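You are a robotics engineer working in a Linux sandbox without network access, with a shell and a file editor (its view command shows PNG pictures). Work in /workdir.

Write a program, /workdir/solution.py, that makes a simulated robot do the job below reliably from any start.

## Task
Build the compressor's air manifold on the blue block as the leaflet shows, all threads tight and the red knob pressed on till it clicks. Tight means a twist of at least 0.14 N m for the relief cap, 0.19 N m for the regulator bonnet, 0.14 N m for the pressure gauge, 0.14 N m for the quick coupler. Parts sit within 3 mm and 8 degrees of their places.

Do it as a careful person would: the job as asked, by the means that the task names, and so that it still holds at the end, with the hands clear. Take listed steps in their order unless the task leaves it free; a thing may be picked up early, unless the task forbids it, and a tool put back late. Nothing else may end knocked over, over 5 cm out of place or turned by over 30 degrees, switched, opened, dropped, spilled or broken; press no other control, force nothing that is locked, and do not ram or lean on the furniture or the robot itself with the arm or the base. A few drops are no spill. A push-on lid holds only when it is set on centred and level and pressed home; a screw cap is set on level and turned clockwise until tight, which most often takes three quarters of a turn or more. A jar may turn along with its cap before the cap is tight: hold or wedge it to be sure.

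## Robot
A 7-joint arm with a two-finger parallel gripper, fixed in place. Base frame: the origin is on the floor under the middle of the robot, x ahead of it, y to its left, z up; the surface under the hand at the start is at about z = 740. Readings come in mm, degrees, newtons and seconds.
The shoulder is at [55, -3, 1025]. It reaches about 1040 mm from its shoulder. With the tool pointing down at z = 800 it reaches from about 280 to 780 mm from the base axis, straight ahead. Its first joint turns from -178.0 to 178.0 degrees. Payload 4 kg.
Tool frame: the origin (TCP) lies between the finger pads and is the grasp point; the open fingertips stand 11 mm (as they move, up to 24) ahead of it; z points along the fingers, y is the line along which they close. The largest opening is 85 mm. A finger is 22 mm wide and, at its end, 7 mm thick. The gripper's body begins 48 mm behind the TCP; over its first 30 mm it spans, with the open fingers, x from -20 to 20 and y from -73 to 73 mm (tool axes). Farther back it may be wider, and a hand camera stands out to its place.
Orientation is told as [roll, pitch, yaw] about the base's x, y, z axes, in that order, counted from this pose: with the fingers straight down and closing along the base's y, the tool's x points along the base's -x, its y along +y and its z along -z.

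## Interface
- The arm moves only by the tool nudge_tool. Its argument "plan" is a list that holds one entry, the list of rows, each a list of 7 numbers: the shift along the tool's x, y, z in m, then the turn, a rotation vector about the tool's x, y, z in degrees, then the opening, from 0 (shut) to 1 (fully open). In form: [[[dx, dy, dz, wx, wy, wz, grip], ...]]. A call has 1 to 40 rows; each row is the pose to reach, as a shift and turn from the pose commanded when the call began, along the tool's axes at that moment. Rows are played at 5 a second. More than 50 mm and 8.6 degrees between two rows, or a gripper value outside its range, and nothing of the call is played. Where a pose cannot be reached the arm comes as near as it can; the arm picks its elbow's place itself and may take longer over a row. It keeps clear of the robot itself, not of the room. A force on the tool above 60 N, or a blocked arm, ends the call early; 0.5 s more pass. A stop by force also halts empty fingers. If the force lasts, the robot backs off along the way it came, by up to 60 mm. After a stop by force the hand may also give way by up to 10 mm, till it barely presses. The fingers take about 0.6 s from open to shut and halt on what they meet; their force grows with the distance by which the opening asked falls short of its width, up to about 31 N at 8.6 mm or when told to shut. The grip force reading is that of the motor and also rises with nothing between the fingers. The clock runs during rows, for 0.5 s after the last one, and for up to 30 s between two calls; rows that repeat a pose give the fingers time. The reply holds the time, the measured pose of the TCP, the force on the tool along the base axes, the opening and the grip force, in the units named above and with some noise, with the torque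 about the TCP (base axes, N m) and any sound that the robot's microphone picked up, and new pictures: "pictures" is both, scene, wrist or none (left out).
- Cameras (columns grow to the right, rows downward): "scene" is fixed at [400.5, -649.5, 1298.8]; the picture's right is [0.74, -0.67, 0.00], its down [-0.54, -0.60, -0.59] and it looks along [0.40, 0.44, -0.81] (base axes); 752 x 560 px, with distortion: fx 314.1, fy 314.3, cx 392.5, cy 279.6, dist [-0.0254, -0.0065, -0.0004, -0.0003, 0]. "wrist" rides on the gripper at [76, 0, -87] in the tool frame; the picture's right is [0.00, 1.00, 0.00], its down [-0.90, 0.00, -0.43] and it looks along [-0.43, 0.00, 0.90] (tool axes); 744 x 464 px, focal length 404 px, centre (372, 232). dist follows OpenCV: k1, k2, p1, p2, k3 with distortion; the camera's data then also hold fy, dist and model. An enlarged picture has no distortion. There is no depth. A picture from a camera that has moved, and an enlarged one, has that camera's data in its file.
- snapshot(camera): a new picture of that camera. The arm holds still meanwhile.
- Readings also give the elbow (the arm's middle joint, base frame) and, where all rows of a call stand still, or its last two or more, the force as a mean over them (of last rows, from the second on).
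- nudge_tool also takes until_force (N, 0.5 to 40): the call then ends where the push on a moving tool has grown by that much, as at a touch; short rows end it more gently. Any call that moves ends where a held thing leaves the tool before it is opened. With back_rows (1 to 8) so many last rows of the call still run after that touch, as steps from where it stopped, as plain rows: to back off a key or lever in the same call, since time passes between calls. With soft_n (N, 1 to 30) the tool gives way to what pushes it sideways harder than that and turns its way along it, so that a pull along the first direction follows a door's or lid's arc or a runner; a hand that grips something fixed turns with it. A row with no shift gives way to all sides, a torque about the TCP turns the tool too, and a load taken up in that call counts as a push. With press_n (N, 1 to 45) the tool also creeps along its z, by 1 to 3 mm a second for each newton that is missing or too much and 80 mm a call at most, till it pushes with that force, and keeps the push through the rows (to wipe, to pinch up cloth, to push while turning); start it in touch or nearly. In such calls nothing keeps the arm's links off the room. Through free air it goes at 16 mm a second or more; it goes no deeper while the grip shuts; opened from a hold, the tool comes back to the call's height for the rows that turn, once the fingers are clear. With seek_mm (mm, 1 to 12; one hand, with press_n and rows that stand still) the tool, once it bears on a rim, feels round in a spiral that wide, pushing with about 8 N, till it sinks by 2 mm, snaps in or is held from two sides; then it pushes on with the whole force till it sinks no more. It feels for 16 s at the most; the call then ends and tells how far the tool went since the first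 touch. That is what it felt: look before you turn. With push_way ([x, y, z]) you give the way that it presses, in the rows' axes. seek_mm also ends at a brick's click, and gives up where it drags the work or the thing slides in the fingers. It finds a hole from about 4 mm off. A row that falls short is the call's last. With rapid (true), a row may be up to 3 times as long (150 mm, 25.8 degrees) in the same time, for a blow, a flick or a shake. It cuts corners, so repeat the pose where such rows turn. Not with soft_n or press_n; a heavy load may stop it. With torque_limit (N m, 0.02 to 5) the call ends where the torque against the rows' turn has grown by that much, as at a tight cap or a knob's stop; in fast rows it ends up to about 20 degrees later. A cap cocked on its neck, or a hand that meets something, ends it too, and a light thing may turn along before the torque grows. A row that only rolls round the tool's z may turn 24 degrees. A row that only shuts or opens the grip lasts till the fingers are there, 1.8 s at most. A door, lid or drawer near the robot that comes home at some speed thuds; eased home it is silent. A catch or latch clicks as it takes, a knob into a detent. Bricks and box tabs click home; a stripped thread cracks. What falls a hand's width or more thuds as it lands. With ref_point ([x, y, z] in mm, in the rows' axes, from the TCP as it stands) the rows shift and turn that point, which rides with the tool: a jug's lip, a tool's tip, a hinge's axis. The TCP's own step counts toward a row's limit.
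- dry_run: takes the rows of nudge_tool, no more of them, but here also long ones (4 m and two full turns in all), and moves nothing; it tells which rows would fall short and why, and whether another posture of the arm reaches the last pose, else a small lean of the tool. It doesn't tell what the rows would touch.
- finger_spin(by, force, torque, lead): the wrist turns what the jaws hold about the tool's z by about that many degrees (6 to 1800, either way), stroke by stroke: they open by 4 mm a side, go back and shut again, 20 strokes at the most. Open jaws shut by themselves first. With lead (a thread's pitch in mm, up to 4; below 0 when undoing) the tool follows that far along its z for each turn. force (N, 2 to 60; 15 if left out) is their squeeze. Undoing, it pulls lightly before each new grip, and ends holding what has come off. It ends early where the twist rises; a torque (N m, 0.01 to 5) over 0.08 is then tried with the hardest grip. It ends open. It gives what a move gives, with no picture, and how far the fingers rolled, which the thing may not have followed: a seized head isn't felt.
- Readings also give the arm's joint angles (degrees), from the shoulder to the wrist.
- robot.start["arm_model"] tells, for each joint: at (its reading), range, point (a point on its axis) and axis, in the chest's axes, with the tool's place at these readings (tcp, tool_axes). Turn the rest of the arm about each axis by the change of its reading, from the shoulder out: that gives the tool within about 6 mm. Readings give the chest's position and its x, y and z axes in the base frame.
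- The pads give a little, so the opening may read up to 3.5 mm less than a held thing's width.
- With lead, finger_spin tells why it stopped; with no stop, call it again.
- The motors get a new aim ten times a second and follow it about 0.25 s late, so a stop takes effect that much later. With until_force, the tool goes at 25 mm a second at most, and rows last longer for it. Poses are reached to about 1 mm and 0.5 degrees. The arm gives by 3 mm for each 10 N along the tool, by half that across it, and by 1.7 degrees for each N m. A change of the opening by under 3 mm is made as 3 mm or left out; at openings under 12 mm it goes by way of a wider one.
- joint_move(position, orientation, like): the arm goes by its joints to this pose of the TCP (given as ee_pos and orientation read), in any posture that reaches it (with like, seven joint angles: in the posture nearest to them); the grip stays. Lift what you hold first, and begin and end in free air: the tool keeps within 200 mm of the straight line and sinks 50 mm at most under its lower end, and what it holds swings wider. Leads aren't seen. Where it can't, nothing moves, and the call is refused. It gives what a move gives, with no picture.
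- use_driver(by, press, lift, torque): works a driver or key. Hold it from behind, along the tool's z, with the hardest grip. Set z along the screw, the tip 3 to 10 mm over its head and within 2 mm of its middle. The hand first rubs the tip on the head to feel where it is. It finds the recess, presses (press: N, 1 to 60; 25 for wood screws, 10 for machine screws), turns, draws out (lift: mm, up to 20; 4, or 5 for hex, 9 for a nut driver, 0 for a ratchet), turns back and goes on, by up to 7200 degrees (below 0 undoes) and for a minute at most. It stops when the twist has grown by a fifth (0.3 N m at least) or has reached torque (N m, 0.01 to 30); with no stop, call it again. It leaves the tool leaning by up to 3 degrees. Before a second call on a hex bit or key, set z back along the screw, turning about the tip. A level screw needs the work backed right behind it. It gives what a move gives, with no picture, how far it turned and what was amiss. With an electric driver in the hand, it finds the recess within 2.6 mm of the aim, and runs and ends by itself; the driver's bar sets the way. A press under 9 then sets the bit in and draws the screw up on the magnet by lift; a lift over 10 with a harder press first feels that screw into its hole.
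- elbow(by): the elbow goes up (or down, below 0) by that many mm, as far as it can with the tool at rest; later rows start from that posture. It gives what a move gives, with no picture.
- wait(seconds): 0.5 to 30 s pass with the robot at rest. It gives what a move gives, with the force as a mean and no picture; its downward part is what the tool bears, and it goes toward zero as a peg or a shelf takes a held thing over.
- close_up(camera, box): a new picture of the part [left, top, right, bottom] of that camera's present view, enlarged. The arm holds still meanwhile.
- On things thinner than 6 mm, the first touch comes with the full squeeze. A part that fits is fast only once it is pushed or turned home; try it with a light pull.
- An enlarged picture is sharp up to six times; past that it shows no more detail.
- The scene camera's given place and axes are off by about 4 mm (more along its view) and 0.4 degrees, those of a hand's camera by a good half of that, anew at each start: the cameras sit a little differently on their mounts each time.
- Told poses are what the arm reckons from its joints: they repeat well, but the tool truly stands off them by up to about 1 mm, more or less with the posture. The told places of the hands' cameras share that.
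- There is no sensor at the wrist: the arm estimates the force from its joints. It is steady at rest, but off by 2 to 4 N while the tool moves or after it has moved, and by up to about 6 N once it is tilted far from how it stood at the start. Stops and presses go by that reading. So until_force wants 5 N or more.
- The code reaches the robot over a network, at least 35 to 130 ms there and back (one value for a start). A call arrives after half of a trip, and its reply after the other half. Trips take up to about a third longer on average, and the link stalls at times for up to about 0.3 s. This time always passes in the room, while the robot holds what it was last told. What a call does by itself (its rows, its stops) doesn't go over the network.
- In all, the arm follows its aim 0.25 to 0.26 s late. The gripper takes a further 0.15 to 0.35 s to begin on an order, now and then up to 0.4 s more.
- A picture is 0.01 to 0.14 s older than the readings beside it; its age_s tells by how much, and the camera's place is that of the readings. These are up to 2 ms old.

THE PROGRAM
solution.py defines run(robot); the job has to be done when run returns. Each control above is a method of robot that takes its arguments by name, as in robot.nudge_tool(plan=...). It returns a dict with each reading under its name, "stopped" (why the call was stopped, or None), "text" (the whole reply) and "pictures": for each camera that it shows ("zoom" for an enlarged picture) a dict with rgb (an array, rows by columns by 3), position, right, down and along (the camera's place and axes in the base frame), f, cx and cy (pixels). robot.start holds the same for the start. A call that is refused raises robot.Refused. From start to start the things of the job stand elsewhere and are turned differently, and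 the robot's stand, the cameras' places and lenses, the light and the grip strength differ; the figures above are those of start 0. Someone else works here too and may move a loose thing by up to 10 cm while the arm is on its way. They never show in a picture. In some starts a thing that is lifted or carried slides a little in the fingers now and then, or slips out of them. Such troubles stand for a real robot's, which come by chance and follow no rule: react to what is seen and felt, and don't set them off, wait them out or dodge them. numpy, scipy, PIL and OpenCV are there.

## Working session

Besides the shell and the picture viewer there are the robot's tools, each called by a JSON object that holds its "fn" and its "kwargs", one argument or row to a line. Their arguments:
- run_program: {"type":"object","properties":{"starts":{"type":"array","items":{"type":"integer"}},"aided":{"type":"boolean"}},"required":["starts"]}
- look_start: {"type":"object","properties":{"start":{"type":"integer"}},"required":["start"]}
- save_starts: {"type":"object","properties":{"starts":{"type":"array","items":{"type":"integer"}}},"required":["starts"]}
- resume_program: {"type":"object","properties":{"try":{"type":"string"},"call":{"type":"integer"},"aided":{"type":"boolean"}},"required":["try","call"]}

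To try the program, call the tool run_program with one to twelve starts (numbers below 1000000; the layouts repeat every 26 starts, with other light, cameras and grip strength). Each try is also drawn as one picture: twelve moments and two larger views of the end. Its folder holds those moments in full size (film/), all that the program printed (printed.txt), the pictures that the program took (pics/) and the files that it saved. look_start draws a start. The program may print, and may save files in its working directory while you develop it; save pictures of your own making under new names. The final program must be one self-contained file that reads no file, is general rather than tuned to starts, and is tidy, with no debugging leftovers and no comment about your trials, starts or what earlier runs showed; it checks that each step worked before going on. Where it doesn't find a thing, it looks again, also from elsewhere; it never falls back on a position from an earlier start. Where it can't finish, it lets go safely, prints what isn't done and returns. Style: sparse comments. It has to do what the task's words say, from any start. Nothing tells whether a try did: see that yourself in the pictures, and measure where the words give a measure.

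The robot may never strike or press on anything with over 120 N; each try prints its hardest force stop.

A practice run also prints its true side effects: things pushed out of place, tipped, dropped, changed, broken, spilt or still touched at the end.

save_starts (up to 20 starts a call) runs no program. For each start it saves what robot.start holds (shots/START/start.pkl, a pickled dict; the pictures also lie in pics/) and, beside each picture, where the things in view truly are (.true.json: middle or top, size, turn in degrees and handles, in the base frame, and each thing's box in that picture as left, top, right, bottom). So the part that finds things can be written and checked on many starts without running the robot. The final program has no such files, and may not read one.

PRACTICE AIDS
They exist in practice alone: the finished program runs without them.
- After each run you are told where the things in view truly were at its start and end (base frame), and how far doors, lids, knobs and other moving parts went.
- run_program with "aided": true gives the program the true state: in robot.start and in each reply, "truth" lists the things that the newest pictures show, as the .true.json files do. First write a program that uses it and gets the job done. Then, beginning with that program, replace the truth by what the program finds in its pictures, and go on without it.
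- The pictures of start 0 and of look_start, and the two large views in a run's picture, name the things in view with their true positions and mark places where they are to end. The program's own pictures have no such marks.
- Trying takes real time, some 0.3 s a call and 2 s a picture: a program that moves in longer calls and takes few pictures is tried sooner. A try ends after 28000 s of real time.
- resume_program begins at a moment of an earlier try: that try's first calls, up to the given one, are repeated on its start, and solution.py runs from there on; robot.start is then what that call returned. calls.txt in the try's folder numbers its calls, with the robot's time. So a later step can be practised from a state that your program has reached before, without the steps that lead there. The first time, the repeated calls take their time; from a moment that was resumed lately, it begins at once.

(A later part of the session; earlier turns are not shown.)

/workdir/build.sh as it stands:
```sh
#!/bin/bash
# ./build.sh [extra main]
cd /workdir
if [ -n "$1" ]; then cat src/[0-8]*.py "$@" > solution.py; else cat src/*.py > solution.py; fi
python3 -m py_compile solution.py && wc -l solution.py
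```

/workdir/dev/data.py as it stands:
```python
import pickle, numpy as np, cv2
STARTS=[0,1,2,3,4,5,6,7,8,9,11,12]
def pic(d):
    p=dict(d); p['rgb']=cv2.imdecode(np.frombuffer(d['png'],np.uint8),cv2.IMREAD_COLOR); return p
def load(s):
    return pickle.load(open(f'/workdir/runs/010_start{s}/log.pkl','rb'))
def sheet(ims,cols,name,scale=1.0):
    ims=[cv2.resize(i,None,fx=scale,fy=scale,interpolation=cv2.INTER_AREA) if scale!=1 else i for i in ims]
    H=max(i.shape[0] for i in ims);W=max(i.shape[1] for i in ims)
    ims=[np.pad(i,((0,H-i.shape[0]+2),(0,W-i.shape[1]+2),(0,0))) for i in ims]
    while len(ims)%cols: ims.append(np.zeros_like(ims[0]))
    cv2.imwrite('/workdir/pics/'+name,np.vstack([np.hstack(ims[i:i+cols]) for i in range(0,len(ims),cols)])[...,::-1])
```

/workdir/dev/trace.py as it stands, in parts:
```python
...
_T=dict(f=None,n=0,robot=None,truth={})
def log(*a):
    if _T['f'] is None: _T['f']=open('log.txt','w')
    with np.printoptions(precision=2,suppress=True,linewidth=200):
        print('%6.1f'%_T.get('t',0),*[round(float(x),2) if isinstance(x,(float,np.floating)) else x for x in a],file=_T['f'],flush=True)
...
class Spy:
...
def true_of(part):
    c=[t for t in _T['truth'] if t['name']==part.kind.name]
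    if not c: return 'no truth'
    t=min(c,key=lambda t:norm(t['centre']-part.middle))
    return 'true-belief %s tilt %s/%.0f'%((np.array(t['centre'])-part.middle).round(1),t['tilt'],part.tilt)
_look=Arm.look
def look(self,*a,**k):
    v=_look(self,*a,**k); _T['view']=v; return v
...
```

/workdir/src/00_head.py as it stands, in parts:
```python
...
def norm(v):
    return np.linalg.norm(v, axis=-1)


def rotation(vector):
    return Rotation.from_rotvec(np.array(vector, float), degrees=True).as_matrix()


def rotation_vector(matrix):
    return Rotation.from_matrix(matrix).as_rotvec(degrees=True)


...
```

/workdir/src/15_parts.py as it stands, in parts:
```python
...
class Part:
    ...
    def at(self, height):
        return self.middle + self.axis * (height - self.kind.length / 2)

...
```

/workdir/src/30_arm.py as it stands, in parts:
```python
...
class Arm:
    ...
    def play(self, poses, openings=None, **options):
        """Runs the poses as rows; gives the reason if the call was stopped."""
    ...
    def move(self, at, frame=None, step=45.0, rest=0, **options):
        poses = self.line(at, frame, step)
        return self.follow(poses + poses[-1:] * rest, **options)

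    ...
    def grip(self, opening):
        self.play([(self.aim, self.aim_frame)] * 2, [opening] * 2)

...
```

```bash
cd /workdir && cat runs/012_start5/log.txt | grep -v "twist\|in_hand\|recognise" | cut -c1-150 | sed 's/true-belief/tb/; s/stopped in row \([0-9]*\): the force on the tool changed.*got/F\1/; s/stopped in row.*//' ; ls runs/012_start5; cat dev/lib.py
```

```text
  33.8 survey [604.15  67.89 776.36] 89.9 [ 0.42 -0.14 -2.03  0.03 -0.05  0.06] 11
  33.8 ===== relief poppet
  61.2 inspect relief poppet tb [ 0.9  0.1 -0.4] tilt 0/0 moved [-0.39 -0.12  0.  ]
  78.3 pick relief poppet cost 3.08 lean 15.0 slant 15.0 w 12.0 gap 12.5 J [ 36.  64.  -1.  49.   5.  53. -17.] call 44
  97.3 inspect relief poppet tb [ 0.6 -1.1 -0.4] tilt 0/0 moved [-0.52  0.92  0.  ]
 113.5 pick relief poppet cost 1.78 lean 0.0 slant 0.0 w 12.0 gap 12.5 J [-15.  34.  -4. 114.   3.  32.  69.] call 72
 127.3    ! nudge_tool 83 
 127.3 lower [ 0.05 -0.33  6.  ] 
 128.5   push [ 0.08 -0.28  6.  ] [-0.37 -0.09  5.42]
 129.6   push [ 0.28 -0.18  6.  ] [-0.88 -0.3   7.11]
 130.8   push [ 0.38 -0.08  5.9 ] [-1.34 -0.48  8.74]
 131.9   push [ 0.58 -0.08  5.7 ] [-2.37 -0.86 11.82]
 137.1 done tb [ 0.  -0.6 -0.1] tilt 0/0 [('poppet', [782.0, 808.0], 0)]
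 137.1 ===== small spring
 139.8 inspect small spring tb [ 0.2 -0.5 -0.4] tilt 0/0 moved [-0.04  0.38 -0.  ]
 139.8 TROUBLE no clear way for the arm
 143.4 ===== small spring
 146.9 inspect small spring tb [ 0.2 -0.6 -0.4] tilt 0/0 moved [ 0.02  0.05 -0.  ]
 146.9 TROUBLE no clear way for the arm
 150.5 ===== small spring
 152.1 inspect small spring tb [ 0.2 -1.  -0.4] tilt 0/0 moved [ 0.05  0.45 -0.  ]
 152.1 TROUBLE no clear way for the arm
 155.8 ===== relief cap
 158.3 inspect relief cap tb [ 0.3  0.1 -0.9] tilt 94/94 moved [-0.42  0.    0.  ]
 178.7 pick relief cap cost 4.68 lean 34.2 slant 60.0 w 23.5 gap 23.6 J [ 42.  58.  38.  84. -79.  65. -59.] call 128
 199.7 inspect relief cap tb [ 0.7 -0.9 -0.4] tilt 0/0 moved [-1.55 -0.26 -0.  ]
 216.0 pick relief cap cost 1.62 lean 0.0 slant 0.0 w 23.5 gap 23.2 J [-10.  32.   3. 114.  -3.  34. -64.] call 156
 234.7    ! nudge_tool 167 
 234.7 lower [ 0.47 -0.3   9.1 ] 
 235.9   push [ 0.47 -0.3   9.1 ] [ 0.55 -0.08  3.61]
 237.0   push [ 0.47 -0.3   9.1 ] [-0.32 -0.36  7.09]
 238.2   push [ 0.47 -0.3   9.1 ] [-0.85 -0.52  8.66]
 239.4   push [ 0.47 -0.3   9.  ] [-1.89 -0.95 11.78]
 239.4 yaw ok ####......###########################
 241.2    ! nudge_tool 173 
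 241.2   turn 24 [ 0.74 -0.21  9.  ] [1.2 0.7 2.2] [-0.03  0.39  0.25] 
 246.6    ! nudge_tool 177 
 246.6   turn 30 [ 0.45 -0.59  8.9 ] [0.6 0.7 0.2] [-0.12  0.36  0.22] 
 254.7   turn 150 [ 0.98 -0.66  7.6 ] [-5.7 -0.9 11.7] [-0.38  0.56  0.18] None
 263.5    ! nudge_tool 185 
 263.5   turn 211 [ 0.59 -0.32  0.6 ] [0.8 0.6 0.4] [-0.11  0.37  0.13] 
 274.9 done tb [-0.  -0.4  7. ] tilt 0/0 [('poppet', [782.0, 808.0], 0), ('ef cap', [784.0, 834.0], 0)]
 274.9 ===== valve pin
 279.3 inspect valve pin tb [ 1.  -1.  -0.9] tilt 0/0 moved [-0.33  0.34 -0.  ]
 296.8 pick valve pin cost 1.5 lean 0.0 slant 0.0 w 16.6 gap 16.7 J [  6.  42. -11.  94.  11.  46. -43.] call 212
 310.4 lower [ 0.07 -0.07 -9.6 ] None [ 0.59 -0.52  2.17] lim 1.42
 315.2 done tb [ 0.6 -0.3 -3.3] tilt 0/0 [('ve pin', [764.0, 795.0], 0)]
 315.2 ===== regulator piston
 317.3 inspect regulator piston tb [ 0.8 -0.3 -0.4] tilt 0/0 moved [ 0.24 -0.52  0.  ]
 333.0 pick regulator piston cost 1.47 lean 0.0 slant 0.0 w 36.0 gap 36.1 J [ 19.  48. -11.  82.  11.  51. -54.] call 244
 349.0    ! nudge_tool 256 
 349.0 lower [-0.25  0.26  6.01] 
 350.2   push [-0.15  0.36  6.01] [1.04 0.38 3.94]
 351.4   push [-0.17  0.3   6.01] [0.01 0.15 7.51]
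 352.5   push [-0.11  0.28  6.01] [-0.6  -0.04  9.19]
 353.7   push [-0.11  0.28  6.01] [-1.73 -0.31 12.47]
 358.6 done tb [ 0.8 -0.7 -0.4] tilt 0/0 [('ve pin', [764.0, 795.0], 0), ('piston', [782.0, 814.0], 0)]
 358.6 ===== large spring
 361.6 inspect large spring tb [ 0.9  0.3 -0.4] tilt 0/0 moved [-0.57 -0.17  0.  ]
 380.9 pick large spring cost 1.94 lean 0.0 slant 0.0 w 20.6 gap 20.9 J [ 11.  69. -21.  31.  20.  82.  48.] call 282
 396.4    ! nudge_tool 294 
 396.4 lower [ 0.04 -0.28 28.9 ] 
 397.6   push [ 0.14 -0.38 28.9 ] [-0.3  -0.3   4.71]
 398.7   push [ 0.15 -0.22 28.9 ] [-1.34 -0.67  8.16]
 399.9   push [ 0.32 -0.24 28.9 ] [-1.85 -0.85  9.78]
 401.1   push [ 0.42 -0.24 28.9 ] [-2.9  -1.22 13.03]
 406.0 done tb [-0.6 -1.1 -0.3] tilt 0/0 [('ve pin', [764.0, 795.0], 0), ('piston', [782.0, 814.0], 0), ('spring', [805.0, 837.0], 0)]
 406.0 ===== regulator bonnet
 409.7 inspect regulator bonnet tb [ 1.   1.3 -0.1] tilt 108/108 moved [ 0.07 -0.93  0.  ]
 427.2 pick regulator bonnet cost 3.47 lean 2.7 slant 105.0 w 52.0 gap 52.1 J [-17.  54. -17.  67.  19.  62.  72.] call 320
 442.6 inspect regulator bonnet tb [ 0.9  1.4 -0.1] tilt 108/108 moved [1.22 0.44 0.  ]
 460.2 pick regulator bonnet cost 4.83 lean 47.7 slant 60.0 w 52.0 gap 51.3 J [ 14.  49.  -9. 112.  62.  61.  18.] call 347
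 483.3 inspect regulator bonnet tb [ 1.3 -0.5 -0.9] tilt 0/0 moved [-1.2 -0.7  0. ]
 499.9 pick regulator bonnet cost 1.52 lean 0.0 slant 0.0 w 31.6 gap 31.9 J [-20.  32. -11. 113.  10.  37. -77.] call 376
 525.4    ! nudge_tool 390 
 525.4 lower [0.56 0.01 9.3 ] 
 526.6   push [0.56 0.01 9.3 ] [1.17 0.28 3.97]
 527.8   push [0.56 0.11 9.3 ] [0.16 0.   7.41]
 528.9   push [0.63 0.03 9.3 ] [-0.38 -0.17  9.01]
 530.1   push [0.63 0.03 9.3 ] [-1.43 -0.45 12.21]
 530.1 yaw ok ###......############################
 533.2   turn 90 [ 1.35 -0.09  8.5 ] [-1.3  0.6 11.6] [-0.33  0.51  0.23] None
 539.9    ! nudge_tool 400 
 539.9   turn 110 [ 0.7  -0.22  3.2 ] [0.9 0.4 2. ] [0.1  0.3  0.07] 
 550.9 done tb [0.2 0.1 4.9] tilt 0/0 [('ve pin', [764.0, 795.0], 0), ('piston', [782.0, 814.0], 0), ('spring', [805.0, 837.0], 0), ('bonnet'
 550.9 ===== regulator knob
 555.9 inspect regulator knob tb [ 1.  -0.6 -0.9] tilt 0/0 moved [-0.88 -0.46  0.  ]
 571.6 pick regulator knob cost 1.96 lean 0.0 slant 0.0 w 37.6 gap 37.2 J [  5.  35.  -7. 115.   8.  30. -58.] call 427
 582.8    ! nudge_tool 436 
 582.8 lower [ 0.13  0.12 72.9 ] 
 583.9   push [ 0.23  0.22 72.9 ] [0.25 0.53 3.81]
 585.1   push [ 0.27  0.26 72.8 ] [-0.54  0.29  7.31]
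 586.2   push [ 0.37  0.36 72.8 ] [-1.03  0.16  8.82]
 587.4   push [ 0.5   0.39 72.7 ] [-2.29  0.92 11.9 ]
 591.2    ! nudge_tool 442 None heard: snap
 591.2 press [ 0.01  0.06 70.6 ] [-7.53 -0.77 26.05]  39.1, 1335.0]
joints allow a turn about the tool's z of: [150.0, -270.0]
chest position: [-0.9, -0.0, 1025.0]
chest axes: [[1.0, 0.0, 0.0007], [0.0, 1.0, 0.0001], [-0.0007, -0.0001, 1.0]]
heard: snap
 596.1 done tb [ 0.8 -0.3  0.5] tilt 0/0 [('ve pin', [764.0, 795.0], 0), ('piston', [782.0, 814.0], 0), ('spring', [805.0, 837.0], 0), ('bonn
 596.1 ===== pressure gauge
 598.2 inspect pressure gauge tb [ 1.  -0.7 -0.4] tilt 0/0 moved [-0.16  0.34 -0.  ]
 614.2 pick pressure gauge cost 1.55 lean 0.0 slant 0.0 w 42.0 gap 42.2 J [  2.  64.  -5.  43.   5.  72. -45.] call 462
 625.0    ! nudge_tool 472 
 625.0 lower [ 0.84 -0.54 -5.1 ] 
 626.1   push [ 0.84 -0.54 -5.1 ] [4.32 0.54 3.21]
 627.3   push [ 0.84 -0.54 -5.1 ] [3.28 0.42 6.37]
 628.4   push [ 0.78 -0.6  -5.1 ] [2.67 0.38 8.23]
 629.6   push [ 0.84 -0.65 -5.1 ] [ 1.58  0.29 11.45]
 629.6 yaw ok ##.......###########......###########
 632.7   turn 90 [ 1.1  -0.48 -5.5 ] [ 0.2  0.4 11.3] [-0.39  0.45  0.14] None
 640.9   turn 190 [  1.56   0.17 -12.5 ] [ 0.1  1.4 11.8] [-0.22  0.56  0.04] None
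 649.3    ! nudge_tool 486 
 649.3   turn 253 [  1.03   1.11 -19.5 ] [1.2 0.  1. ] [-0.16  0.33  0.31] 
 660.8 done tb [-0.4 -1.2 13.1] tilt 0/0 [(' gauge', [770.0, 810.0], 0)]
 660.8 ===== quick coupler
 666.3 inspect quick coupler tb [ 1.  -0.6 -0.9] tilt 90/90 moved [-0.33  0.21  0.  ]
 684.3 pick quick coupler cost 2.38 lean 15.0 slant 105.0 w 25.0 gap 24.7 J [-27.  44.  -5.  93.  26.  36. -72.] call 513
 706.4 inspect quick coupler tb [1.1 0.5 0.1] tilt 90/90 moved [-3.25  0.36  0.  ]
 723.2 pick quick coupler cost 3.98 lean 37.5 slant 52.5 w 25.0 gap 24.3 J [ 44.  48.  13. 102.  27.  55.  38.] call 542
 742.1 inspect quick coupler tb [ 1.   0.3 -0.4] tilt 0/0 moved [-1.15  0.54 -0.  ]
 755.4 pick quick coupler cost 1.58 lean 0.0 slant 0.0 w 25.0 gap 24.3 J [ 13.  32.   4. 114.  -4.  34.  74.] call 567
 767.4    ! nudge_tool 578 
 767.4 lower [ 1.07 -0.22 -3.8 ] 
 768.6   push [ 1.02 -0.24 -3.8 ] [ 3.43 -0.44  2.47]
 769.7   push [ 1.02 -0.24 -3.8 ] [ 2.48 -0.42  5.85]
 770.9   push [ 1.1  -0.28 -3.9 ] [ 1.84 -0.41  7.53]
 772.1   push [ 1.1  -0.28 -3.9 ] [ 0.77 -0.42 10.64]
 772.1 yaw ok ###########################......####
 775.9   turn 120 [ 0.82 -0.62 -4.4 ] [ 0.9 -0.9 11.1] [0.18 0.37 0.13] None
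 785.6   turn 240 [  0.79  -0.45 -11.6 ] [-1.2 -1.6 12.6] [-0.08  0.31  0.26] None
 792.0    ! nudge_tool 592 
 792.0   turn 245 [  0.65  -0.77 -18.4 ] [ 1.6 -0.3  0.5] [-0.07  0.45  0.14] 
 803.3 done tb [ 0.4  0.3 13. ] tilt 0/0 [('oupler', [771.0, 819.0], 0)]
 803.3 ===== quick coupler
 808.4 inspect quick coupler tb [ 0.6 -0.1 -0.9] tilt 90/90 moved [-0.14  0.24  0.  ]
 826.2 pick quick coupler cost 3.89 lean 10.0 slant 90.0 w 25.0 gap 24.3 J [-25.  73. -28.  30.  26.  70.  92.] call 619
 839.8    ! nudge_tool 628 
 846.4 inspect quick coupler tb [ 0.7 -0.5  0.1] tilt 90/90 moved [-3.8   1.34  0.  ]
 867.0 pick quick coupler cost 4.25 lean 37.5 slant 52.5 w 25.0 gap 24.7 J [ 25.  50. -16. 101.  46.  66.  20.] call 648
 886.8 inspect quick coupler tb [ 0.7  0.3 -0.4] tilt 0/0 moved [-0.88 -0.46 -0.  ]
 903.0 pick quick coupler cost 1.58 lean 0.0 slant 0.0 w 25.0 gap 25.1 J [ 17.  32.  10. 114.  -9.  35.  80.] call 676
 915.4    ! nudge_tool 687 
 915.4 lower [ 1.   -0.43 -4.19] 
 916.5   push [ 1.05 -0.35 -4.2 ] [3.93 2.04 3.06]
 917.7   push [ 1.05 -0.35 -4.2 ] [3.03 2.15 6.24]
 918.8   push [ 1.05 -0.35 -4.2 ] [2.38 2.21 8.12]
 920.0   push [ 1.05 -0.45 -4.2 ] [ 1.27  2.32 11.35]
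 920.0 yaw ok ###########################......####
 926.0   turn 120 [ 0.99 -1.09 -4.7 ] [-0.1  0.5 10.8] [-0.31  0.15  0.27] None
 932.5    ! nudge_tool 697 
 932.5   turn 139 [  0.11  -1.34 -11.7 ] [ 1.5 -0.6  0.9] [-0.01  0.34  0.21] 
 943.9 done tb [1.1 0.7 6.3] tilt 0/0 [('oupler', [771.0, 819.0], 0)]
calls.txt
film
film.png
keep.pkl
log.txt
pics
printed.txt
solution.py
import glob,sys
sys.path.insert(0,'/workdir/dev')
for _f in sorted(glob.glob('/workdir/src/[0-9]*.py')): exec(compile(open(_f).read(),_f,'exec'))
from data import *
BY={k.name:k for k in KINDS}
def mkview(d,mount): return View(pic(d),mount,d.get('gap'))
def overlay(v,parts,crop=None,col=(0,255,255),size=None,extra=None):
    im=v.rgb.copy()
    for p in parts:
        for u in v.project(p.edges(v.at)[0]): cv2.circle(im,tuple(int(round(x*8)) for x in u),8,col,-1,cv2.LINE_AA,3)
    if extra is not None:
        for u in v.project(extra): cv2.circle(im,tuple(int(round(x*8)) for x in u),8,(255,0,255),-1,cv2.LINE_AA,3)
    if crop:
        c=v.project(parts[0].middle); h=crop*v.scale(parts[0].middle); size=size or 300
        k=size/2/h
        im=cv2.warpAffine(im,np.array([[k,0,size/2-k*c[0]],[0,k,size/2-k*c[1]]]),(size,size),flags=cv2.INTER_AREA)
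    return im
PAL=np.array([(40,90,40),(255,200,0),(255,0,0),(0,0,0),(255,255,255),(150,150,170),(150,90,40),(0,80,255),(90,0,110)],np.uint8)
def kept(run):
    out=[]
    with open(f'/workdir/runs/{run}/keep.pkl','rb') as f:
        while True:
            try: out.append(pickle.load(f))
            except EOFError: return out
def P_(t): return Part(BY[t[0]],t[1],t[2])
```

```bash
cd /workdir && sed -n 183,196p runs/012_start1/calls.txt | cut -c1-250; cat runs/012_start1/printed.txt | tail; grep -rl "commanded" runs/*/printed.txt runs/*/*.txt 2>/dev/null | sort -u | head; python3 - <<'E'
import pickle
d=pickle.load(open('shots/0/start.pkl','rb'))
print(d.keys()); print(d['text'][:1500])
E
```

```text
183 258.8 s nudge_tool
184 260.4 s nudge_tool
185 261.6 s nudge_tool
186 262.8 s nudge_tool
187 264.0 s nudge_tool
188 265.2 s nudge_tool
189 265.3 s close_up
190 267.8 s nudge_tool
191 269.9 s nudge_tool
192 272.1 s nudge_tool
193 273.5 s nudge_tool
194 274.8 s nudge_tool
195 276.2 s nudge_tool
196 277.1 s nudge_tool
runs/007_start0/printed.txt
runs/008_start0/printed.txt
runs/011_start0/log.txt
runs/012_start1/log.txt
runs/012_start5/log.txt
dict_keys(['stopped', 'text', 't', 'ee_pos', 'orientation', 'contact_force', 'ft_torque', 'finger_gap', 'grasp_force', 'joint angles', 'elbow', 'chest position', 'chest axes', 'pictures', 'arm_model'])
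t: 0.0
ee_pos: [274.8, -361.1, 1020.6]
orientation: [0.1, -0.1, -0.2]
contact_force: [0.0, 0.0, 0.0]
ft_torque: [0.0, 0.0, 0.0]
finger_gap: 85.1
grasp_force: 0.1
joint angles: [-58.4, 16.8, 1.5, 91.3, -0.6, 72.0, -120.2]
elbow: [118.9, -106.1, 1428.2]
chest position: [0.1, -0.0, 1024.9]
chest axes: [[1.0, -0.0004, 0.0], [0.0004, 1.0, 0.0], [0.0, 0.0, 1.0]]
```

View /workdir/runs/012_start1/film.png

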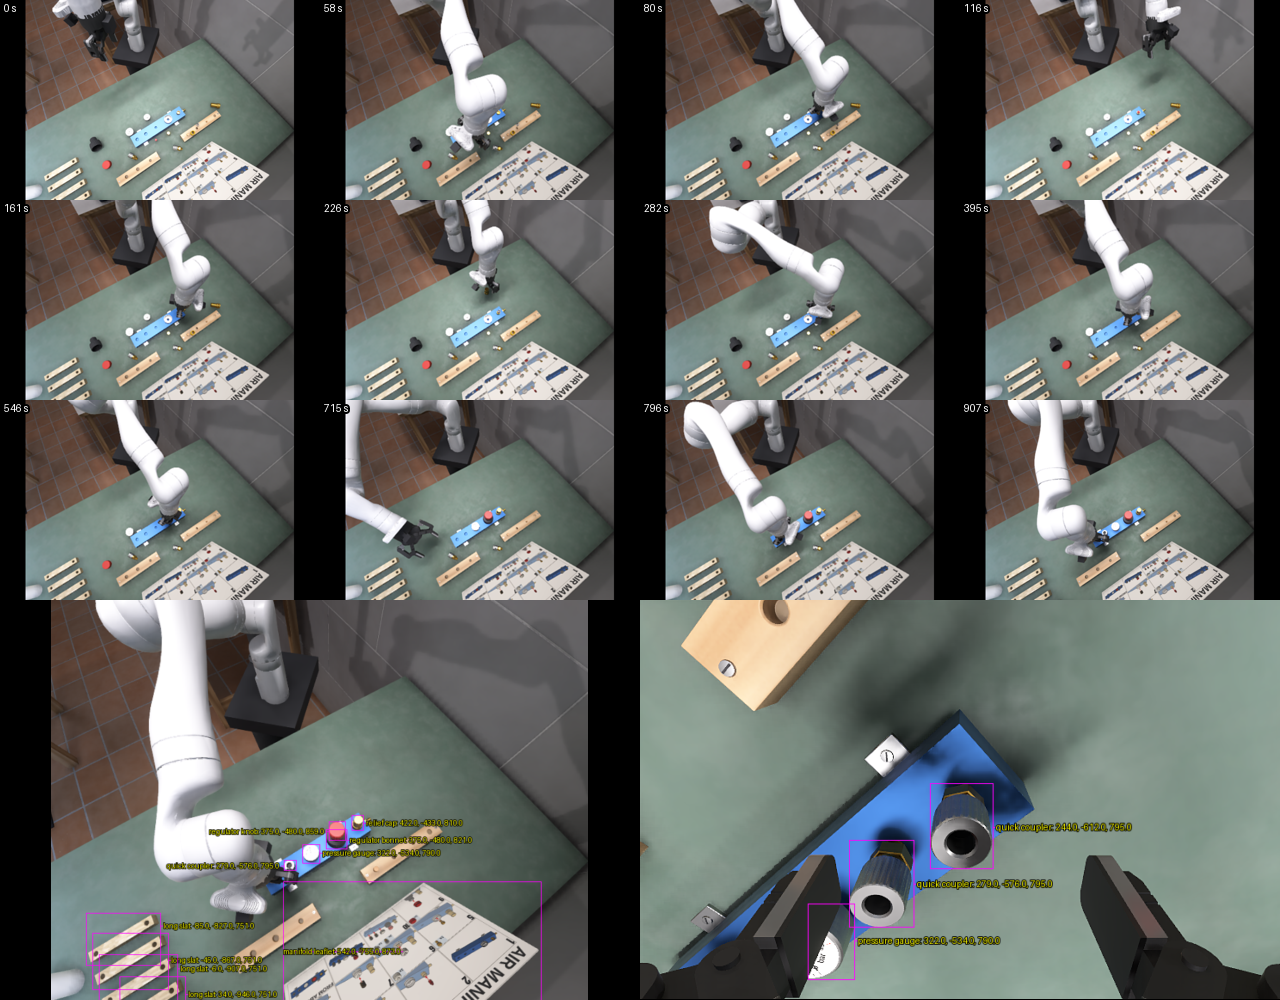

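```bash
cd /workdir && cat > dev/exp2.py <<'E'

def run(robot):
    r=Spy(robot); r.start=dict(robot.start); r.start.setdefault('arm_model',dict(point=np.zeros((7,3))))
    arm=Arm(r); width=arm.gap; arm.opening=0
    gauge=width>40
    def roll(deg,step=20):
        n=int(np.ceil(abs(deg)/step)); return [(arm.aim,arm.aim_frame@rotation(Z*deg*k/n)) for k in range(1,n+1)]
    def state(): return (round(arm.at[2],2),arm.force.round(1),arm.torque.round(2),arm.gap,arm.reply['grasp_force'])
    log('start',*state(),arm.joints)
    for k in range(4):
        arm.play([(arm.aim,arm.aim_frame)]*3); log('still',*state())
    log(arm.reply['text'])
    total=0; ahead=0 if gauge and arm.at[1]<-300 else 40
    for k in range(24):
        if ahead:
            arm.move(arm.aim-Z*2,rest=1); z0=arm.at[2]; f0=arm.frame; t0=arm.torque[2]
            poses=roll(ahead); st=arm.play(poses+poses[-1:],torque_limit=0.3)
            d=rotation_vector(f0.T@arm.frame)[2]; total+=d
            log('turn',round(d),round(total),'dz',arm.at[2]-z0,'t0',t0,*state(),bool(st))
            if st:
                log(arm.reply['text'])
                for j in range(3): arm.play([(arm.aim,arm.aim_frame)]*3); log('  still',*state())
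                for j in range(10):
                    f0=arm.frame; arm.play(roll(1.)*3); log('  twist',rotation_vector(f0.T@arm.frame)[2],*state())
                for j in range(3):
                    f0=arm.frame; arm.play(roll(10.)*3); log('  twist',rotation_vector(f0.T@arm.frame)[2],*state())
                    total+=10
                if arm.torque[2]-t0>0.25 or k>20: break
                ahead+=40-(ahead-d)
            arm.move(arm.aim+Z*(2+(arm.at[2]-z0)))
        arm.grip(width+8)
        back=90 if ahead else 100
        arm.play(roll(-back)); arm.grip(0); ahead=90
    arm.grip(width+8); log('open',*state()); arm.move(arm.aim+Z*50); arm.look()
    log([(t['name'][-6:],t['foot_top_z'],t['tilt']) for t in _T['truth'] if norm((t['centre']-arm.at)[:2])<20])
E
./build.sh dev/trace.py dev/exp2.py && python3 -c "import solution"
```

```text
1415 solution.py
```

{"fn": "resume_program", "kwargs": {
  "try": "012_start1",
  "call": 184,
  "aided": true
}}

```text
start 1: the program ran to its end; ended at 433 s after 127 calls; force stops 0; side effects: none; picture: runs/013_start1/film.png
truly, at the start (base frame, mm): relief poppet middle [335.0, -593.0, 753.0], turned 25.0 degrees; small spring middle [532.0, -473.0, 776.0], turned 136.0 degrees; valve pin middle [391.0, -547.0, 755.0], turned 103.0 degrees; regulator piston middle [259.0, -486.0, 756.0], turned -6.0 degrees; large spring middle [512.0, -523.0, 780.0], turned 136.0 degrees; relief cap middle [624.0, -336.0, 753.0], turned -179.0 degrees; regulator bonnet middle [32.0, -673.0, 763.0], turned 144.0 degrees; regulator knob middle [127.0, -758.0, 752.0], turned 13.0 degrees; pressure gauge middle [195.0, -584.0, 760.0], turned 30.0 degrees; quick coupler middle [243.0, -695.0, 753.0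], turned -104.0 degrees; quick coupler middle [452.0, -609.0, 752.0], turned 1.0 degrees
truly, at the end (base frame, mm): valve pin middle [391.0, -547.0, 755.0], turned 103.0 degrees; regulator piston middle [259.0, -486.0, 756.0], turned -6.0 degrees; large spring middle [512.0, -523.0, 780.0], turned 136.0 degrees; relief cap middle [422.0, -433.0, 804.0], turned 30.0 degrees; regulator bonnet middle [32.0, -673.0, 763.0], turned 144.0 degrees; regulator knob middle [127.0, -758.0, 752.0], turned 13.0 degrees; pressure gauge middle [195.0, -584.0, 760.0], turned 30.0 degrees; quick coupler middle [243.0, -695.0, 753.0], turned -104.0 degrees; quick coupler middle [452.0, -609.0, 752.0], turned 1.0 degrees; manifold leaflet middle [542.0, -755.0, 873.0], turned -135.0 degrees
```

```bash
cd /workdir && cut -c1-200 runs/013_start1/log.txt
```

```text
   0.0 start 836.6 [-3.3 -0.3  2.4] [ 0.09 -0.02  0.18] 23.7 25.8 [-53.2  46.2  -5.6  76.9   4.9  57.4 -73.4]
 261.6 still 836.6 [-3.2 -0.2  2.5] [ 0.09 -0.01  0.21] 23.7 25.4
 262.8 still 836.6 [-3.2 -0.2  2.5] [0.08 0.01 0.19] 23.7 26.6
 264.0 still 836.6 [-3.2 -0.2  2.5] [ 0.08 -0.02  0.19] 23.7 25.4
 265.2 still 836.6 [-3.2 -0.2  2.5] [ 0.07 -0.01  0.19] 23.7 25.5
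 265.2 t: 265.2
ee_pos: [422.3, -433.0, 836.6]
orientation: [0.3, 0.0, 59.9]
contact_force: [-3.2, -0.3, 2.5]
mean force: [-3.25, -0.21, 2.46]
ft_torque: [0.07, -0.01, 0.19]
finger_gap: 23.7
grasp_force: 25.5
joint angles: [-53.2, 46.2, -5.6, 76.9, 4.9, 57.4, -73.4]
elbow: [237.0, -246.0, 1316.0]
joints allow a turn about the tool's z of: [140.0, -290.0]
chest position: [-0.2, -0.1, 1025.1]
chest axes: [[1.0, 0.0, 0.0001], [0.0, 1.0, 0.0], [-0.0001, 0.0, 1.0]]
 267.5 turn 40 40 dz -0.2 t0 0.19 836.4 [-3.8 -0.8  5.4] [ 0.14 -0.11  0.07] 23.7 26.1 False
 275.6 turn 90 129 dz -0.5 t0 0.03 835.5 [-3.6 -1.7  2.7] [ 0.17 -0.1  -0.04] 23.7 25.8 False
 283.7 turn 90 220 dz -0.5 t0 -0.07 835.2 [-4.5 -0.2  4. ] [ 0.23 -0.11 -0.06] 23.7 25.4 False
 291.9 turn 90 309 dz -0.5 t0 -0.12 835.4 [-3.5 -0.7  3.5] [ 0.3  -0.22 -0.04] 23.7 25.8 False
 300.8 turn 90 399 dz -0.7 t0 -0.07 834.1 [-4.2 -1.2  3.1] [ 0.09 -0.31 -0.01] 23.7 25.6 False
 309.7 turn 90 489 dz -0.4 t0 -0.01 833.7 [-3.1  0.4  4.3] [ 0.18 -0.03  0.04] 23.7 26.4 False
 317.6 turn 90 579 dz -0.4 t0 -0.03 833.8 [-3.5 -1.   3.3] [ 0.36  0.01 -0.02] 23.7 25.1 False
 326.1 turn 90 669 dz -0.5 t0 -0.04 832.6 [-4.5 -0.5  2.4] [ 0.2  -0.14 -0.02] 23.7 26.3 False
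 334.5 turn 90 759 dz -0.7 t0 -0.08 832.8 [-2.7  1.1  4.2] [ 0.    0.02 -0.03] 23.7 26.0 False
 343.2 turn 90 849 dz -0.4 t0 -0.15 832.0 [-2.9  2.5  4.3] [-0.16 -0.11 -0.01] 23.7 25.5 False
 351.6 turn 90 939 dz -0.5 t0 -0.04 831.0 [-3.2  0.4  2.6] [ 0.18 -0.27 -0.08] 23.7 26.2 False
 359.9 turn 90 1029 dz -0.5 t0 -0.06 831.0 [-2.5  0.1  3. ] [ 0.09 -0.02 -0.1 ] 23.7 25.8 False
 368.5 turn 90 1119 dz -0.4 t0 -0.15 830.4 [-4.8  0.5  4.1] [ 0.22 -0.14 -0.11] 23.1 25.6 False
 376.8 turn 90 1209 dz -0.5 t0 -0.08 829.9 [-5.2  0.7  4.2] [ 0.1  -0.31 -0.13] 23.1 25.8 False
 385.0 turn 90 1300 dz -0.5 t0 -0.01 829.3 [-2.7  0.8  3.1] [0.06 0.02 0.  ] 23.1 25.5 False
 393.8 turn 90 1389 dz -0.5 t0 -0.09 829.1 [-3.3  0.3  3.8] [ 0.15  0.13 -0.03] 22.8 25.9 False
 402.8 turn 90 1479 dz -0.4 t0 -0.02 828.0 [2.6 1.5 2.9] [-0.23 -0.09  0.08] 23.1 25.9 False
 409.9    ! nudge_tool 108 stopped in row 2: the torque grew by the amount asked; the commanded pose is now the measu 
 409.9 turn 11 1491 dz -0.9 t0 -0.18 827.9 [-2.2  1.1 -0.4] [0.3  0.01 0.  ] 23.1 25.9 True
 409.9 t: 409.9
ee_pos: [422.2, -432.3, 827.9]
orientation: [0.2, -0.1, 99.0]
contact_force: [-2.2, 1.1, -0.4]
ft_torque: [0.3, 0.01, 0.0]
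finger_gap: 23.1
grasp_force: 25.9
joint angles: [-68.4, 52.1, -35.8, 76.8, 31.9, 61.4, -53.2]
elbow: [176.0, -308.8, 1286.1]
joints allow a turn about the tool's z of: [180.0, -250.0]
chest position: [-0.1, -0.1, 1025.1]
chest axes: [[1.0, 0.0, 0.0001], [0.0, 1.0, 0.0], [-0.0001, 0.0, 1.0]]
stopped in row 2: the torque grew by the amount asked; the commanded pose is now the measured one
 411.1   still 827.9 [-2.2  0.8 -0.4] [0.3  0.02 0.01] 23.1 26.0
 412.3   still 827.9 [-2.2  0.8 -0.4] [0.34 0.01 0.01] 23.1 25.7
 413.5   still 827.9 [-2.1  0.8 -0.4] [0.34 0.02 0.03] 23.1 25.5
 414.7   twist 0.6 827.9 [-1.8  1.3 -0.7] [ 0.32 -0.04  0.29] 23.1 26.2
 415.9   twist 1.2 827.9 [-1.8  0.8  0.3] [0.46 0.01 0.34] 23.1 25.6
 417.1   twist 0.7 827.9 [-2.1  0.4  0.3] [ 0.51 -0.01  0.32] 23.7 25.8
 418.3   twist 1.2 827.6 [-2.   2.  -0.4] [0.26 0.   0.33] 23.7 25.6
 419.5   twist 1.2 827.6 [-3.   2.6 -0.6] [ 0.21 -0.1   0.24] 23.7 26.3
 421.4   twist 0.9 827.6 [-2.7  0.4 -1.3] [ 0.23 -0.34  0.2 ] 23.7 25.7
 422.6   twist 1.1 827.7 [-1.4  0.2 -0.4] [ 0.12 -0.19  0.22] 23.7 25.5
 423.9   twist 0.7 827.7 [ 0.6  0.  -0. ] [0.17 0.05 0.13] 23.7 25.7
 425.1   twist 1.4 827.7 [-0.2  0.4  1.4] [0.07 0.   0.12] 23.7 26.0
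 426.2   twist 0.7 827.7 [0.5 0.6 0.7] [0.08 0.13 0.16] 23.7 25.6
 427.4   twist 10.4 828.0 [-0.2  0.3  0.5] [-0.04  0.07  0.1 ] 23.1 26.4
 428.6   twist 9.7 828.1 [-1.6 -1.7  0.4] [ 0.17 -0.13  0.03] 23.1 25.6
 429.9   twist 10.2 828.4 [-1.3 -1.2  0.6] [ 0.3  -0.24  0.12] 23.7 25.6
 432.0 open 827.9 [-1.4 -0.5  0.1] [-0.05  0.13  0.01] 32.1 0.0
 433.0 [('poppet', [782.0, 808.0], 0), ('spring', [800.0, 824.0], 0), ('ef cap', [779.0, 829.0], 0)]
```

{"fn": "resume_program", "kwargs": {
  "try": "012_start1",
  "call": 368,
  "aided": true
}}

```text
start 1: the program ran to its end; ended at 672 s after 119 calls; force stops 0; side effects: none; picture: runs/014_start1/film.png
truly, at the start (base frame, mm): relief poppet middle [335.0, -593.0, 753.0], turned 25.0 degrees; small spring middle [532.0, -473.0, 776.0], turned 136.0 degrees; valve pin middle [391.0, -547.0, 755.0], turned 103.0 degrees; regulator piston middle [259.0, -486.0, 756.0], turned -6.0 degrees; large spring middle [512.0, -523.0, 780.0], turned 136.0 degrees; relief cap middle [624.0, -336.0, 753.0], turned -179.0 degrees; regulator bonnet middle [32.0, -673.0, 763.0], turned 144.0 degrees; regulator knob middle [127.0, -758.0, 752.0], turned 13.0 degrees; pressure gauge middle [195.0, -584.0, 760.0], turned 30.0 degrees; quick coupler middle [243.0, -695.0, 753.0], turned -104.0 degrees; quick coupler middle [452.0, -609.0, 752.0], turned 1.0 degrees
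truly, at the end (base frame, mm): relief cap middle [422.0, -433.0, 810.0], turned -85.0 degrees; regulator bonnet middle [375.0, -480.0, 816.0], turned 20.0 degrees; regulator knob middle [127.0, -758.0, 752.0], turned 13.0 degrees; pressure gauge middle [195.0, -584.0, 760.0], turned 30.0 degrees; quick coupler middle [243.0, -695.0, 753.0], turned -104.0 degrees; quick coupler middle [452.0, -609.0, 752.0], turned 1.0 degrees; manifold leaflet middle [542.0, -755.0, 873.0], turned -135.0 degrees
```

{"fn": "resume_program", "kwargs": {
  "try": "012_start5",
  "call": 578,
  "aided": true
}}

```text
start 5: the program ran to its end; ended at 929 s after 121 calls; force stops 0; side effects: none; picture: runs/015_start5/film.png
truly, at the start (base frame, mm): relief poppet middle [672.0, 432.0, 753.0], turned 82.0 degrees; small spring middle [712.0, 277.0, 776.0], turned 176.0 degrees; valve pin middle [546.0, 111.0, 755.0], turned 108.0 degrees; regulator piston middle [555.0, 237.0, 756.0], turned 27.0 degrees; large spring middle [731.0, 194.0, 780.0], turned -177.0 degrees; relief cap middle [572.0, 393.0, 753.0], turned -88.0 degrees; regulator bonnet middle [666.0, -82.0, 763.0], turned 73.0 degrees; regulator knob middle [450.0, 72.0, 752.0], turned -79.0 degrees; pressure gauge middle [740.0, 38.0, 760.0], turned -104.0 degrees; quick coupler middle [541.0, -274.0, 752.0], turned 106.0 degrees; quick coupler middle [787.0, -224.0, 752.0], turned 81.0 degrees
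truly, at the end (base frame, mm): relief cap middle [605.0, 192.0, 809.0], turned -125.0 degrees; regulator bonnet middle [605.0, 126.0, 822.0], turned -21.0 degrees; pressure gauge middle [605.0, 50.0, 790.0], turned -14.0 degrees; quick coupler middle [605.0, -10.0, 791.0], turned -106.0 degrees; quick coupler middle [787.0, -224.0, 752.0], turned 81.0 degrees; manifold leaflet middle [900.0, 101.0, 873.0], turned -93.0 degrees; beech dowel middle [770.0, -370.0, 811.0], turned -180.0 degrees; beech dowel middle [770.0, -410.0, 811.0], turned -180.0 degrees
```

```bash
cd /workdir && for r in 014_start1 015_start5; do grep -E "^ *[0-9.]+ " runs/$r/log.txt | grep -v " t: " | cut -c1-120 | awk '/turn/{n++; if(n>3 && n<14) next} {print}'; done
```

```text
   0.0 start 849.1 [-2.4 -0.6  0. ] [ 0.29 -0.25  0.01] 31.5 25.8 [-65.3  47.3 -16.3  74.   13.7  60.5 -72.9]
 510.1 still 849.1 [-4.   0.1  0.5] [ 0.34 -0.08  0.04] 31.5 25.5
 511.3 still 849.1 [-4.4  0.5  0.8] [ 0.35 -0.06  0.05] 31.5 25.8
 512.5 still 849.1 [-4.5  0.4  0.9] [ 0.38 -0.08  0.05] 31.5 25.7
 513.7 still 849.1 [-4.4  0.4  0.9] [ 0.38 -0.08  0.05] 31.5 26.2
 515.9 turn 40 40 dz -0.2 t0 0.03 848.9 [-4.4  1.3  5.5] [ 0.01 -0.1   0.13] 31.5 25.4 False
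 524.2 turn 90 130 dz -0.6 t0 0.16 848.2 [-3.7  1.5  5. ] [ 0.04 -0.02  0.06] 31.5 25.7 False
 532.5 turn 90 220 dz -0.6 t0 -0.05 847.6 [-4.2 -0.6  4.7] [ 0.38 -0.03  0.07] 31.5 25.3 False
 622.8    ! nudge_tool 78 stopped in row 4: the torque grew by the amount asked; the commanded pose is now the measu 
 624.0   still 841.9 [-0.7  2.8  2.5] [ 0.06  0.07 -0.27] 31.2 26.2
 625.2   still 841.9 [-0.7  2.8  2.5] [ 0.09  0.07 -0.24] 31.2 26.1
 626.4   still 841.9 [-0.7  2.8  2.5] [ 0.09  0.07 -0.23] 31.2 25.7
 627.6   twist 0.4 841.9 [-0.2  3.1  1.7] [0.02 0.01 0.26] 31.2 26.1
 628.8   twist 0.6 842.0 [-0.3  2.3  1.5] [ 0.21 -0.02  0.4 ] 31.2 25.6
 630.0   twist 1.1 842.0 [-0.2  3.6 -0. ] [-0.05  0.02  0.45] 31.5 25.6
 631.2   twist 1.1 841.9 [-1.   4.6  0.3] [-0.15  0.02  0.39] 31.5 25.9
 632.4   twist 0.9 842.0 [-1.4  4.   1.6] [-0.11 -0.02  0.39] 31.5 25.9
 633.6   twist 1.3 841.9 [-0.7  1.   0.6] [ 0.05 -0.04  0.42] 31.5 25.8
 634.8   twist 0.7 841.9 [-0.3  1.2  1.4] [-0.09 -0.01  0.46] 31.5 25.8
 636.0   twist 1.4 841.9 [-1.3  1.   0.6] [ 0.03 -0.26  0.28] 32.1 25.0
 637.2   twist 1.0 841.9 [-1.1  2.9  1.9] [ 0.1  -0.09  0.21] 32.1 26.1
 638.4   twist 1.0 841.9 [-0.1  1.6  1.5] [-0.06 -0.01  0.19] 32.1 25.9
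 639.6   twist 10.3 842.2 [-0.1  3.2  1.7] [ 0.03 -0.05  0.16] 31.5 25.9
 640.8   twist 9.2 842.3 [-1.  1. -0.] [-0.03 -0.01  0.47] 31.2 25.6
 642.0   twist 10.6 842.0 [-0.2  2.1  1.1] [ 0.15 -0.14  0.07] 32.1 25.7
 649.8    ! nudge_tool 100 stopped in row 2: the torque grew by the amount asked; the commanded pose is now the measu 
 649.8 turn 18 1128 dz -1.3 t0 -0.11 842.1 [-1.4  1.3  1.2] [ 0.03 -0.16 -0.17] 31.2 25.8 True
 651.0   still 842.2 [-1.4  1.4  0.8] [ 0.03 -0.15 -0.21] 31.2 26.1
 652.2   still 842.2 [-1.5  1.5  0.5] [ 0.05 -0.14 -0.18] 31.2 26.1
 653.4   still 842.2 [-1.6  1.5  0.5] [ 0.03 -0.14 -0.17] 31.2 25.6
 654.6   twist 0.1 842.2 [-1.6  0.7  0.7] [-0.01 -0.18  0.24] 31.2 25.5
 655.8   twist 0.5 842.2 [-1.4  0.5  0.6] [-0.1  -0.11  0.61] 31.2 25.9
 657.0   twist 1.3 842.1 [-1.6  0.5 -0.4] [-0.08 -0.25  0.43] 31.5 25.6
 658.2   twist 0.6 842.1 [-1.9  1.   0.6] [-0.16 -0.24  0.46] 31.5 26.0
 659.4   twist 1.2 842.1 [-0.6  1.   1.3] [-0.11 -0.05  0.43] 31.5 26.4
 660.6   twist 1.3 842.1 [-0.7  0.7  1.3] [-0.07 -0.03  0.39] 31.5 25.6
 661.8   twist 0.8 842.1 [-1.4  0.2  2.1] [-0.04 -0.17  0.32] 31.5 26.2
 663.0   twist 0.7 842.1 [-0.8  0.4  0.1] [ 0.01 -0.1   0.36] 31.5 25.8
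 664.2   twist 1.4 842.0 [-0.5  1.4  0.7] [0.13 0.03 0.33] 31.5 25.7
 665.4   twist 0.8 842.0 [-0.9 -0.4  0.7] [ 0.1  -0.07  0.29] 32.1 25.9
 666.6   twist 10.8 842.0 [-1.1 -0.4  0. ] [ 0.15 -0.03  0.16] 31.5 25.5
 667.8   twist 9.2 842.1 [-1.8  1.   1. ] [0.14 0.06 0.28] 31.5 26.0
 669.0   twist 10.3 842.3 [-2.3 -0.  -0.8] [-0.08  0.    0.42] 32.1 26.4
 670.4 open 842.1 [-1.5 -0.2 -0.1] [ 0.12 -0.11 -0.05] 39.9 0.0
 671.4 [('ve pin', [764.0, 795.0], 0), ('piston', [782.0, 814.0], 0), ('spring', [805.0, 837.0], 0), ('bonnet', [779.0, 
   0.0 start 824.6 [ 1.9 -0.7  1.2] [0.19 0.36 0.32] 24.3 42.8 [ 4.7 44.6 10.3 83.1 -9.2 53.1 68.4]
 768.6 still 824.6 [ 3.2 -0.6  0.6] [0.19 0.38 0.31] 24.3 42.3
 769.7 still 824.6 [ 3.7 -0.5  0.4] [0.18 0.35 0.31] 24.3 43.0
 770.9 still 824.6 [ 3.7 -0.5  0.4] [0.2  0.36 0.29] 23.9 42.7
 772.1 still 824.6 [ 3.7 -0.6  0.4] [0.2  0.36 0.3 ] 23.9 42.5
 774.2 turn 40 40 dz -0.2 t0 0.28 824.4 [ 3.4 -0.6  4.5] [-0.11  0.32  0.24] 23.9 43.1 False
 783.2 turn 90 130 dz -0.3 t0 0.2 824.1 [1.9 0.  3.8] [-0.07  0.25  0.16] 23.9 42.7 False
 791.0 turn 90 220 dz -0.4 t0 0.19 823.2 [ 4.2 -1.   2.3] [-0.1   0.24  0.18] 23.9 43.1 False
 884.0 turn 90 1212 dz -0.5 t0 0.19 819.9 [2.4 2.1 3. ] [-0.03  0.19  0.17] 23.9 42.8 False
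 892.1 turn 90 1302 dz -0.4 t0 0.22 820.0 [ 3.  -1.1  2.2] [-0.17  0.26  0.25] 23.9 42.6 False
 900.1 turn 90 1392 dz -0.4 t0 0.22 819.6 [ 3.  -0.2  3.1] [0.21 0.   0.04] 23.9 42.9 False
 907.8    ! nudge_tool 102 stopped in row 4: the torque grew by the amount asked; the commanded pose is now the measu 
 907.8 turn 48 1440 dz -0.1 t0 0.09 819.2 [1.1 1.1 1. ] [-0.22  0.23  0.  ] 23.9 42.9 True
 909.0   still 819.2 [0.6 0.7 0.8] [-0.24  0.22 -0.01] 23.9 43.0
 910.1   still 819.2 [0.1 0.3 0.6] [-0.23  0.2  -0.02] 23.9 43.4
 911.3   still 819.2 [-0.1  0.2  0.6] [-0.25  0.21 -0.03] 23.9 42.6
 912.5   twist 0.1 819.2 [0.2 0.2 0.5] [-0.19  0.24  0.32] 23.9 42.6
 913.6   twist 1.1 819.2 [0.3 0.7 1.1] [-0.17  0.28  0.43] 23.9 42.2
 914.8   twist 1.1 819.2 [1.5 1.4 0. ] [-0.37  0.42  0.35] 24.3 42.8
 915.9   twist 1.1 819.2 [0.8 1.4 0.4] [-0.41  0.3   0.45] 24.3 42.8
 917.1   twist 0.6 819.2 [0.5 0.8 0.1] [-0.22  0.29  0.39] 24.3 42.3
 918.2   twist 0.8 819.2 [0.1 0.9 0.1] [-0.33  0.15  0.65] 24.3 43.3
 919.4   twist 1.0 819.2 [0.1 0.1 1. ] [-0.24  0.15  0.75] 24.3 43.1
 920.6   twist 1.0 819.2 [ 0.4 -0.   1.2] [-0.24  0.36  0.61] 24.3 42.7
 921.7   twist 1.0 819.2 [0.6 0.1 0.5] [-0.2   0.29  0.72] 24.3 43.4
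 922.9   twist 0.9 819.2 [ 0.7 -0.1  0.7] [-0.21  0.29  0.7 ] 24.3 43.2
 924.0   twist 10.5 819.2 [1.1 1.4 1.3] [-0.18  0.36  0.52] 24.7 43.1
 925.2   twist 10.4 819.2 [1.1 1.  0.2] [-0.18  0.29  0.12] 24.3 42.5
 926.3   twist 9.5 819.3 [ 2.4 -0.4  1.5] [-0.08  0.33  0.57] 24.7 42.6
 927.7 open 818.9 [2.  0.6 0.5] [-0.23  0.55  0.14] 32.7 0.1
 928.7 [('oupler', [767.0, 815.0], 0)]
```

```bash
cd /workdir && sed -i 's/ahead=0 if gauge and arm.at\[1\]<-300 else 40/ahead=85/' dev/exp2.py && ./build.sh dev/trace.py dev/exp2.py
```

```text
1415 solution.py
```

{"fn": "resume_program", "kwargs": {
  "try": "012_start5",
  "call": 472,
  "aided": true
}}

```text
start 5: the program ran to its end; ended at 821 s after 143 calls; force stops 0; side effects: none; picture: runs/016_start5/film.png
truly, at the start (base frame, mm): relief poppet middle [672.0, 432.0, 753.0], turned 82.0 degrees; small spring middle [712.0, 277.0, 776.0], turned 176.0 degrees; valve pin middle [546.0, 111.0, 755.0], turned 108.0 degrees; regulator piston middle [555.0, 237.0, 756.0], turned 27.0 degrees; large spring middle [731.0, 194.0, 780.0], turned -177.0 degrees; relief cap middle [572.0, 393.0, 753.0], turned -88.0 degrees; regulator bonnet middle [666.0, -82.0, 763.0], turned 73.0 degrees; regulator knob middle [450.0, 72.0, 752.0], turned -79.0 degrees; pressure gauge middle [740.0, 38.0, 760.0], turned -104.0 degrees; quick coupler middle [541.0, -274.0, 752.0], turned 106.0 degrees; quick coupler middle [787.0, -224.0, 752.0], turned 81.0 degrees
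truly, at the end (base frame, mm): small spring middle [712.0, 277.0, 776.0], turned 176.0 degrees; relief cap middle [605.0, 192.0, 809.0], turned -125.0 degrees; regulator bonnet middle [605.0, 126.0, 822.0], turned -50.0 degrees; regulator knob middle [605.0, 126.0, 860.0], turned -116.0 degrees; pressure gauge middle [605.0, 50.0, 787.0], turned -108.0 degrees; quick coupler middle [541.0, -274.0, 752.0], turned 106.0 degrees; quick coupler middle [787.0, -224.0, 752.0], turned 81.0 degrees; manifold leaflet middle [900.0, 101.0, 873.0], turned -93.0 degrees
```

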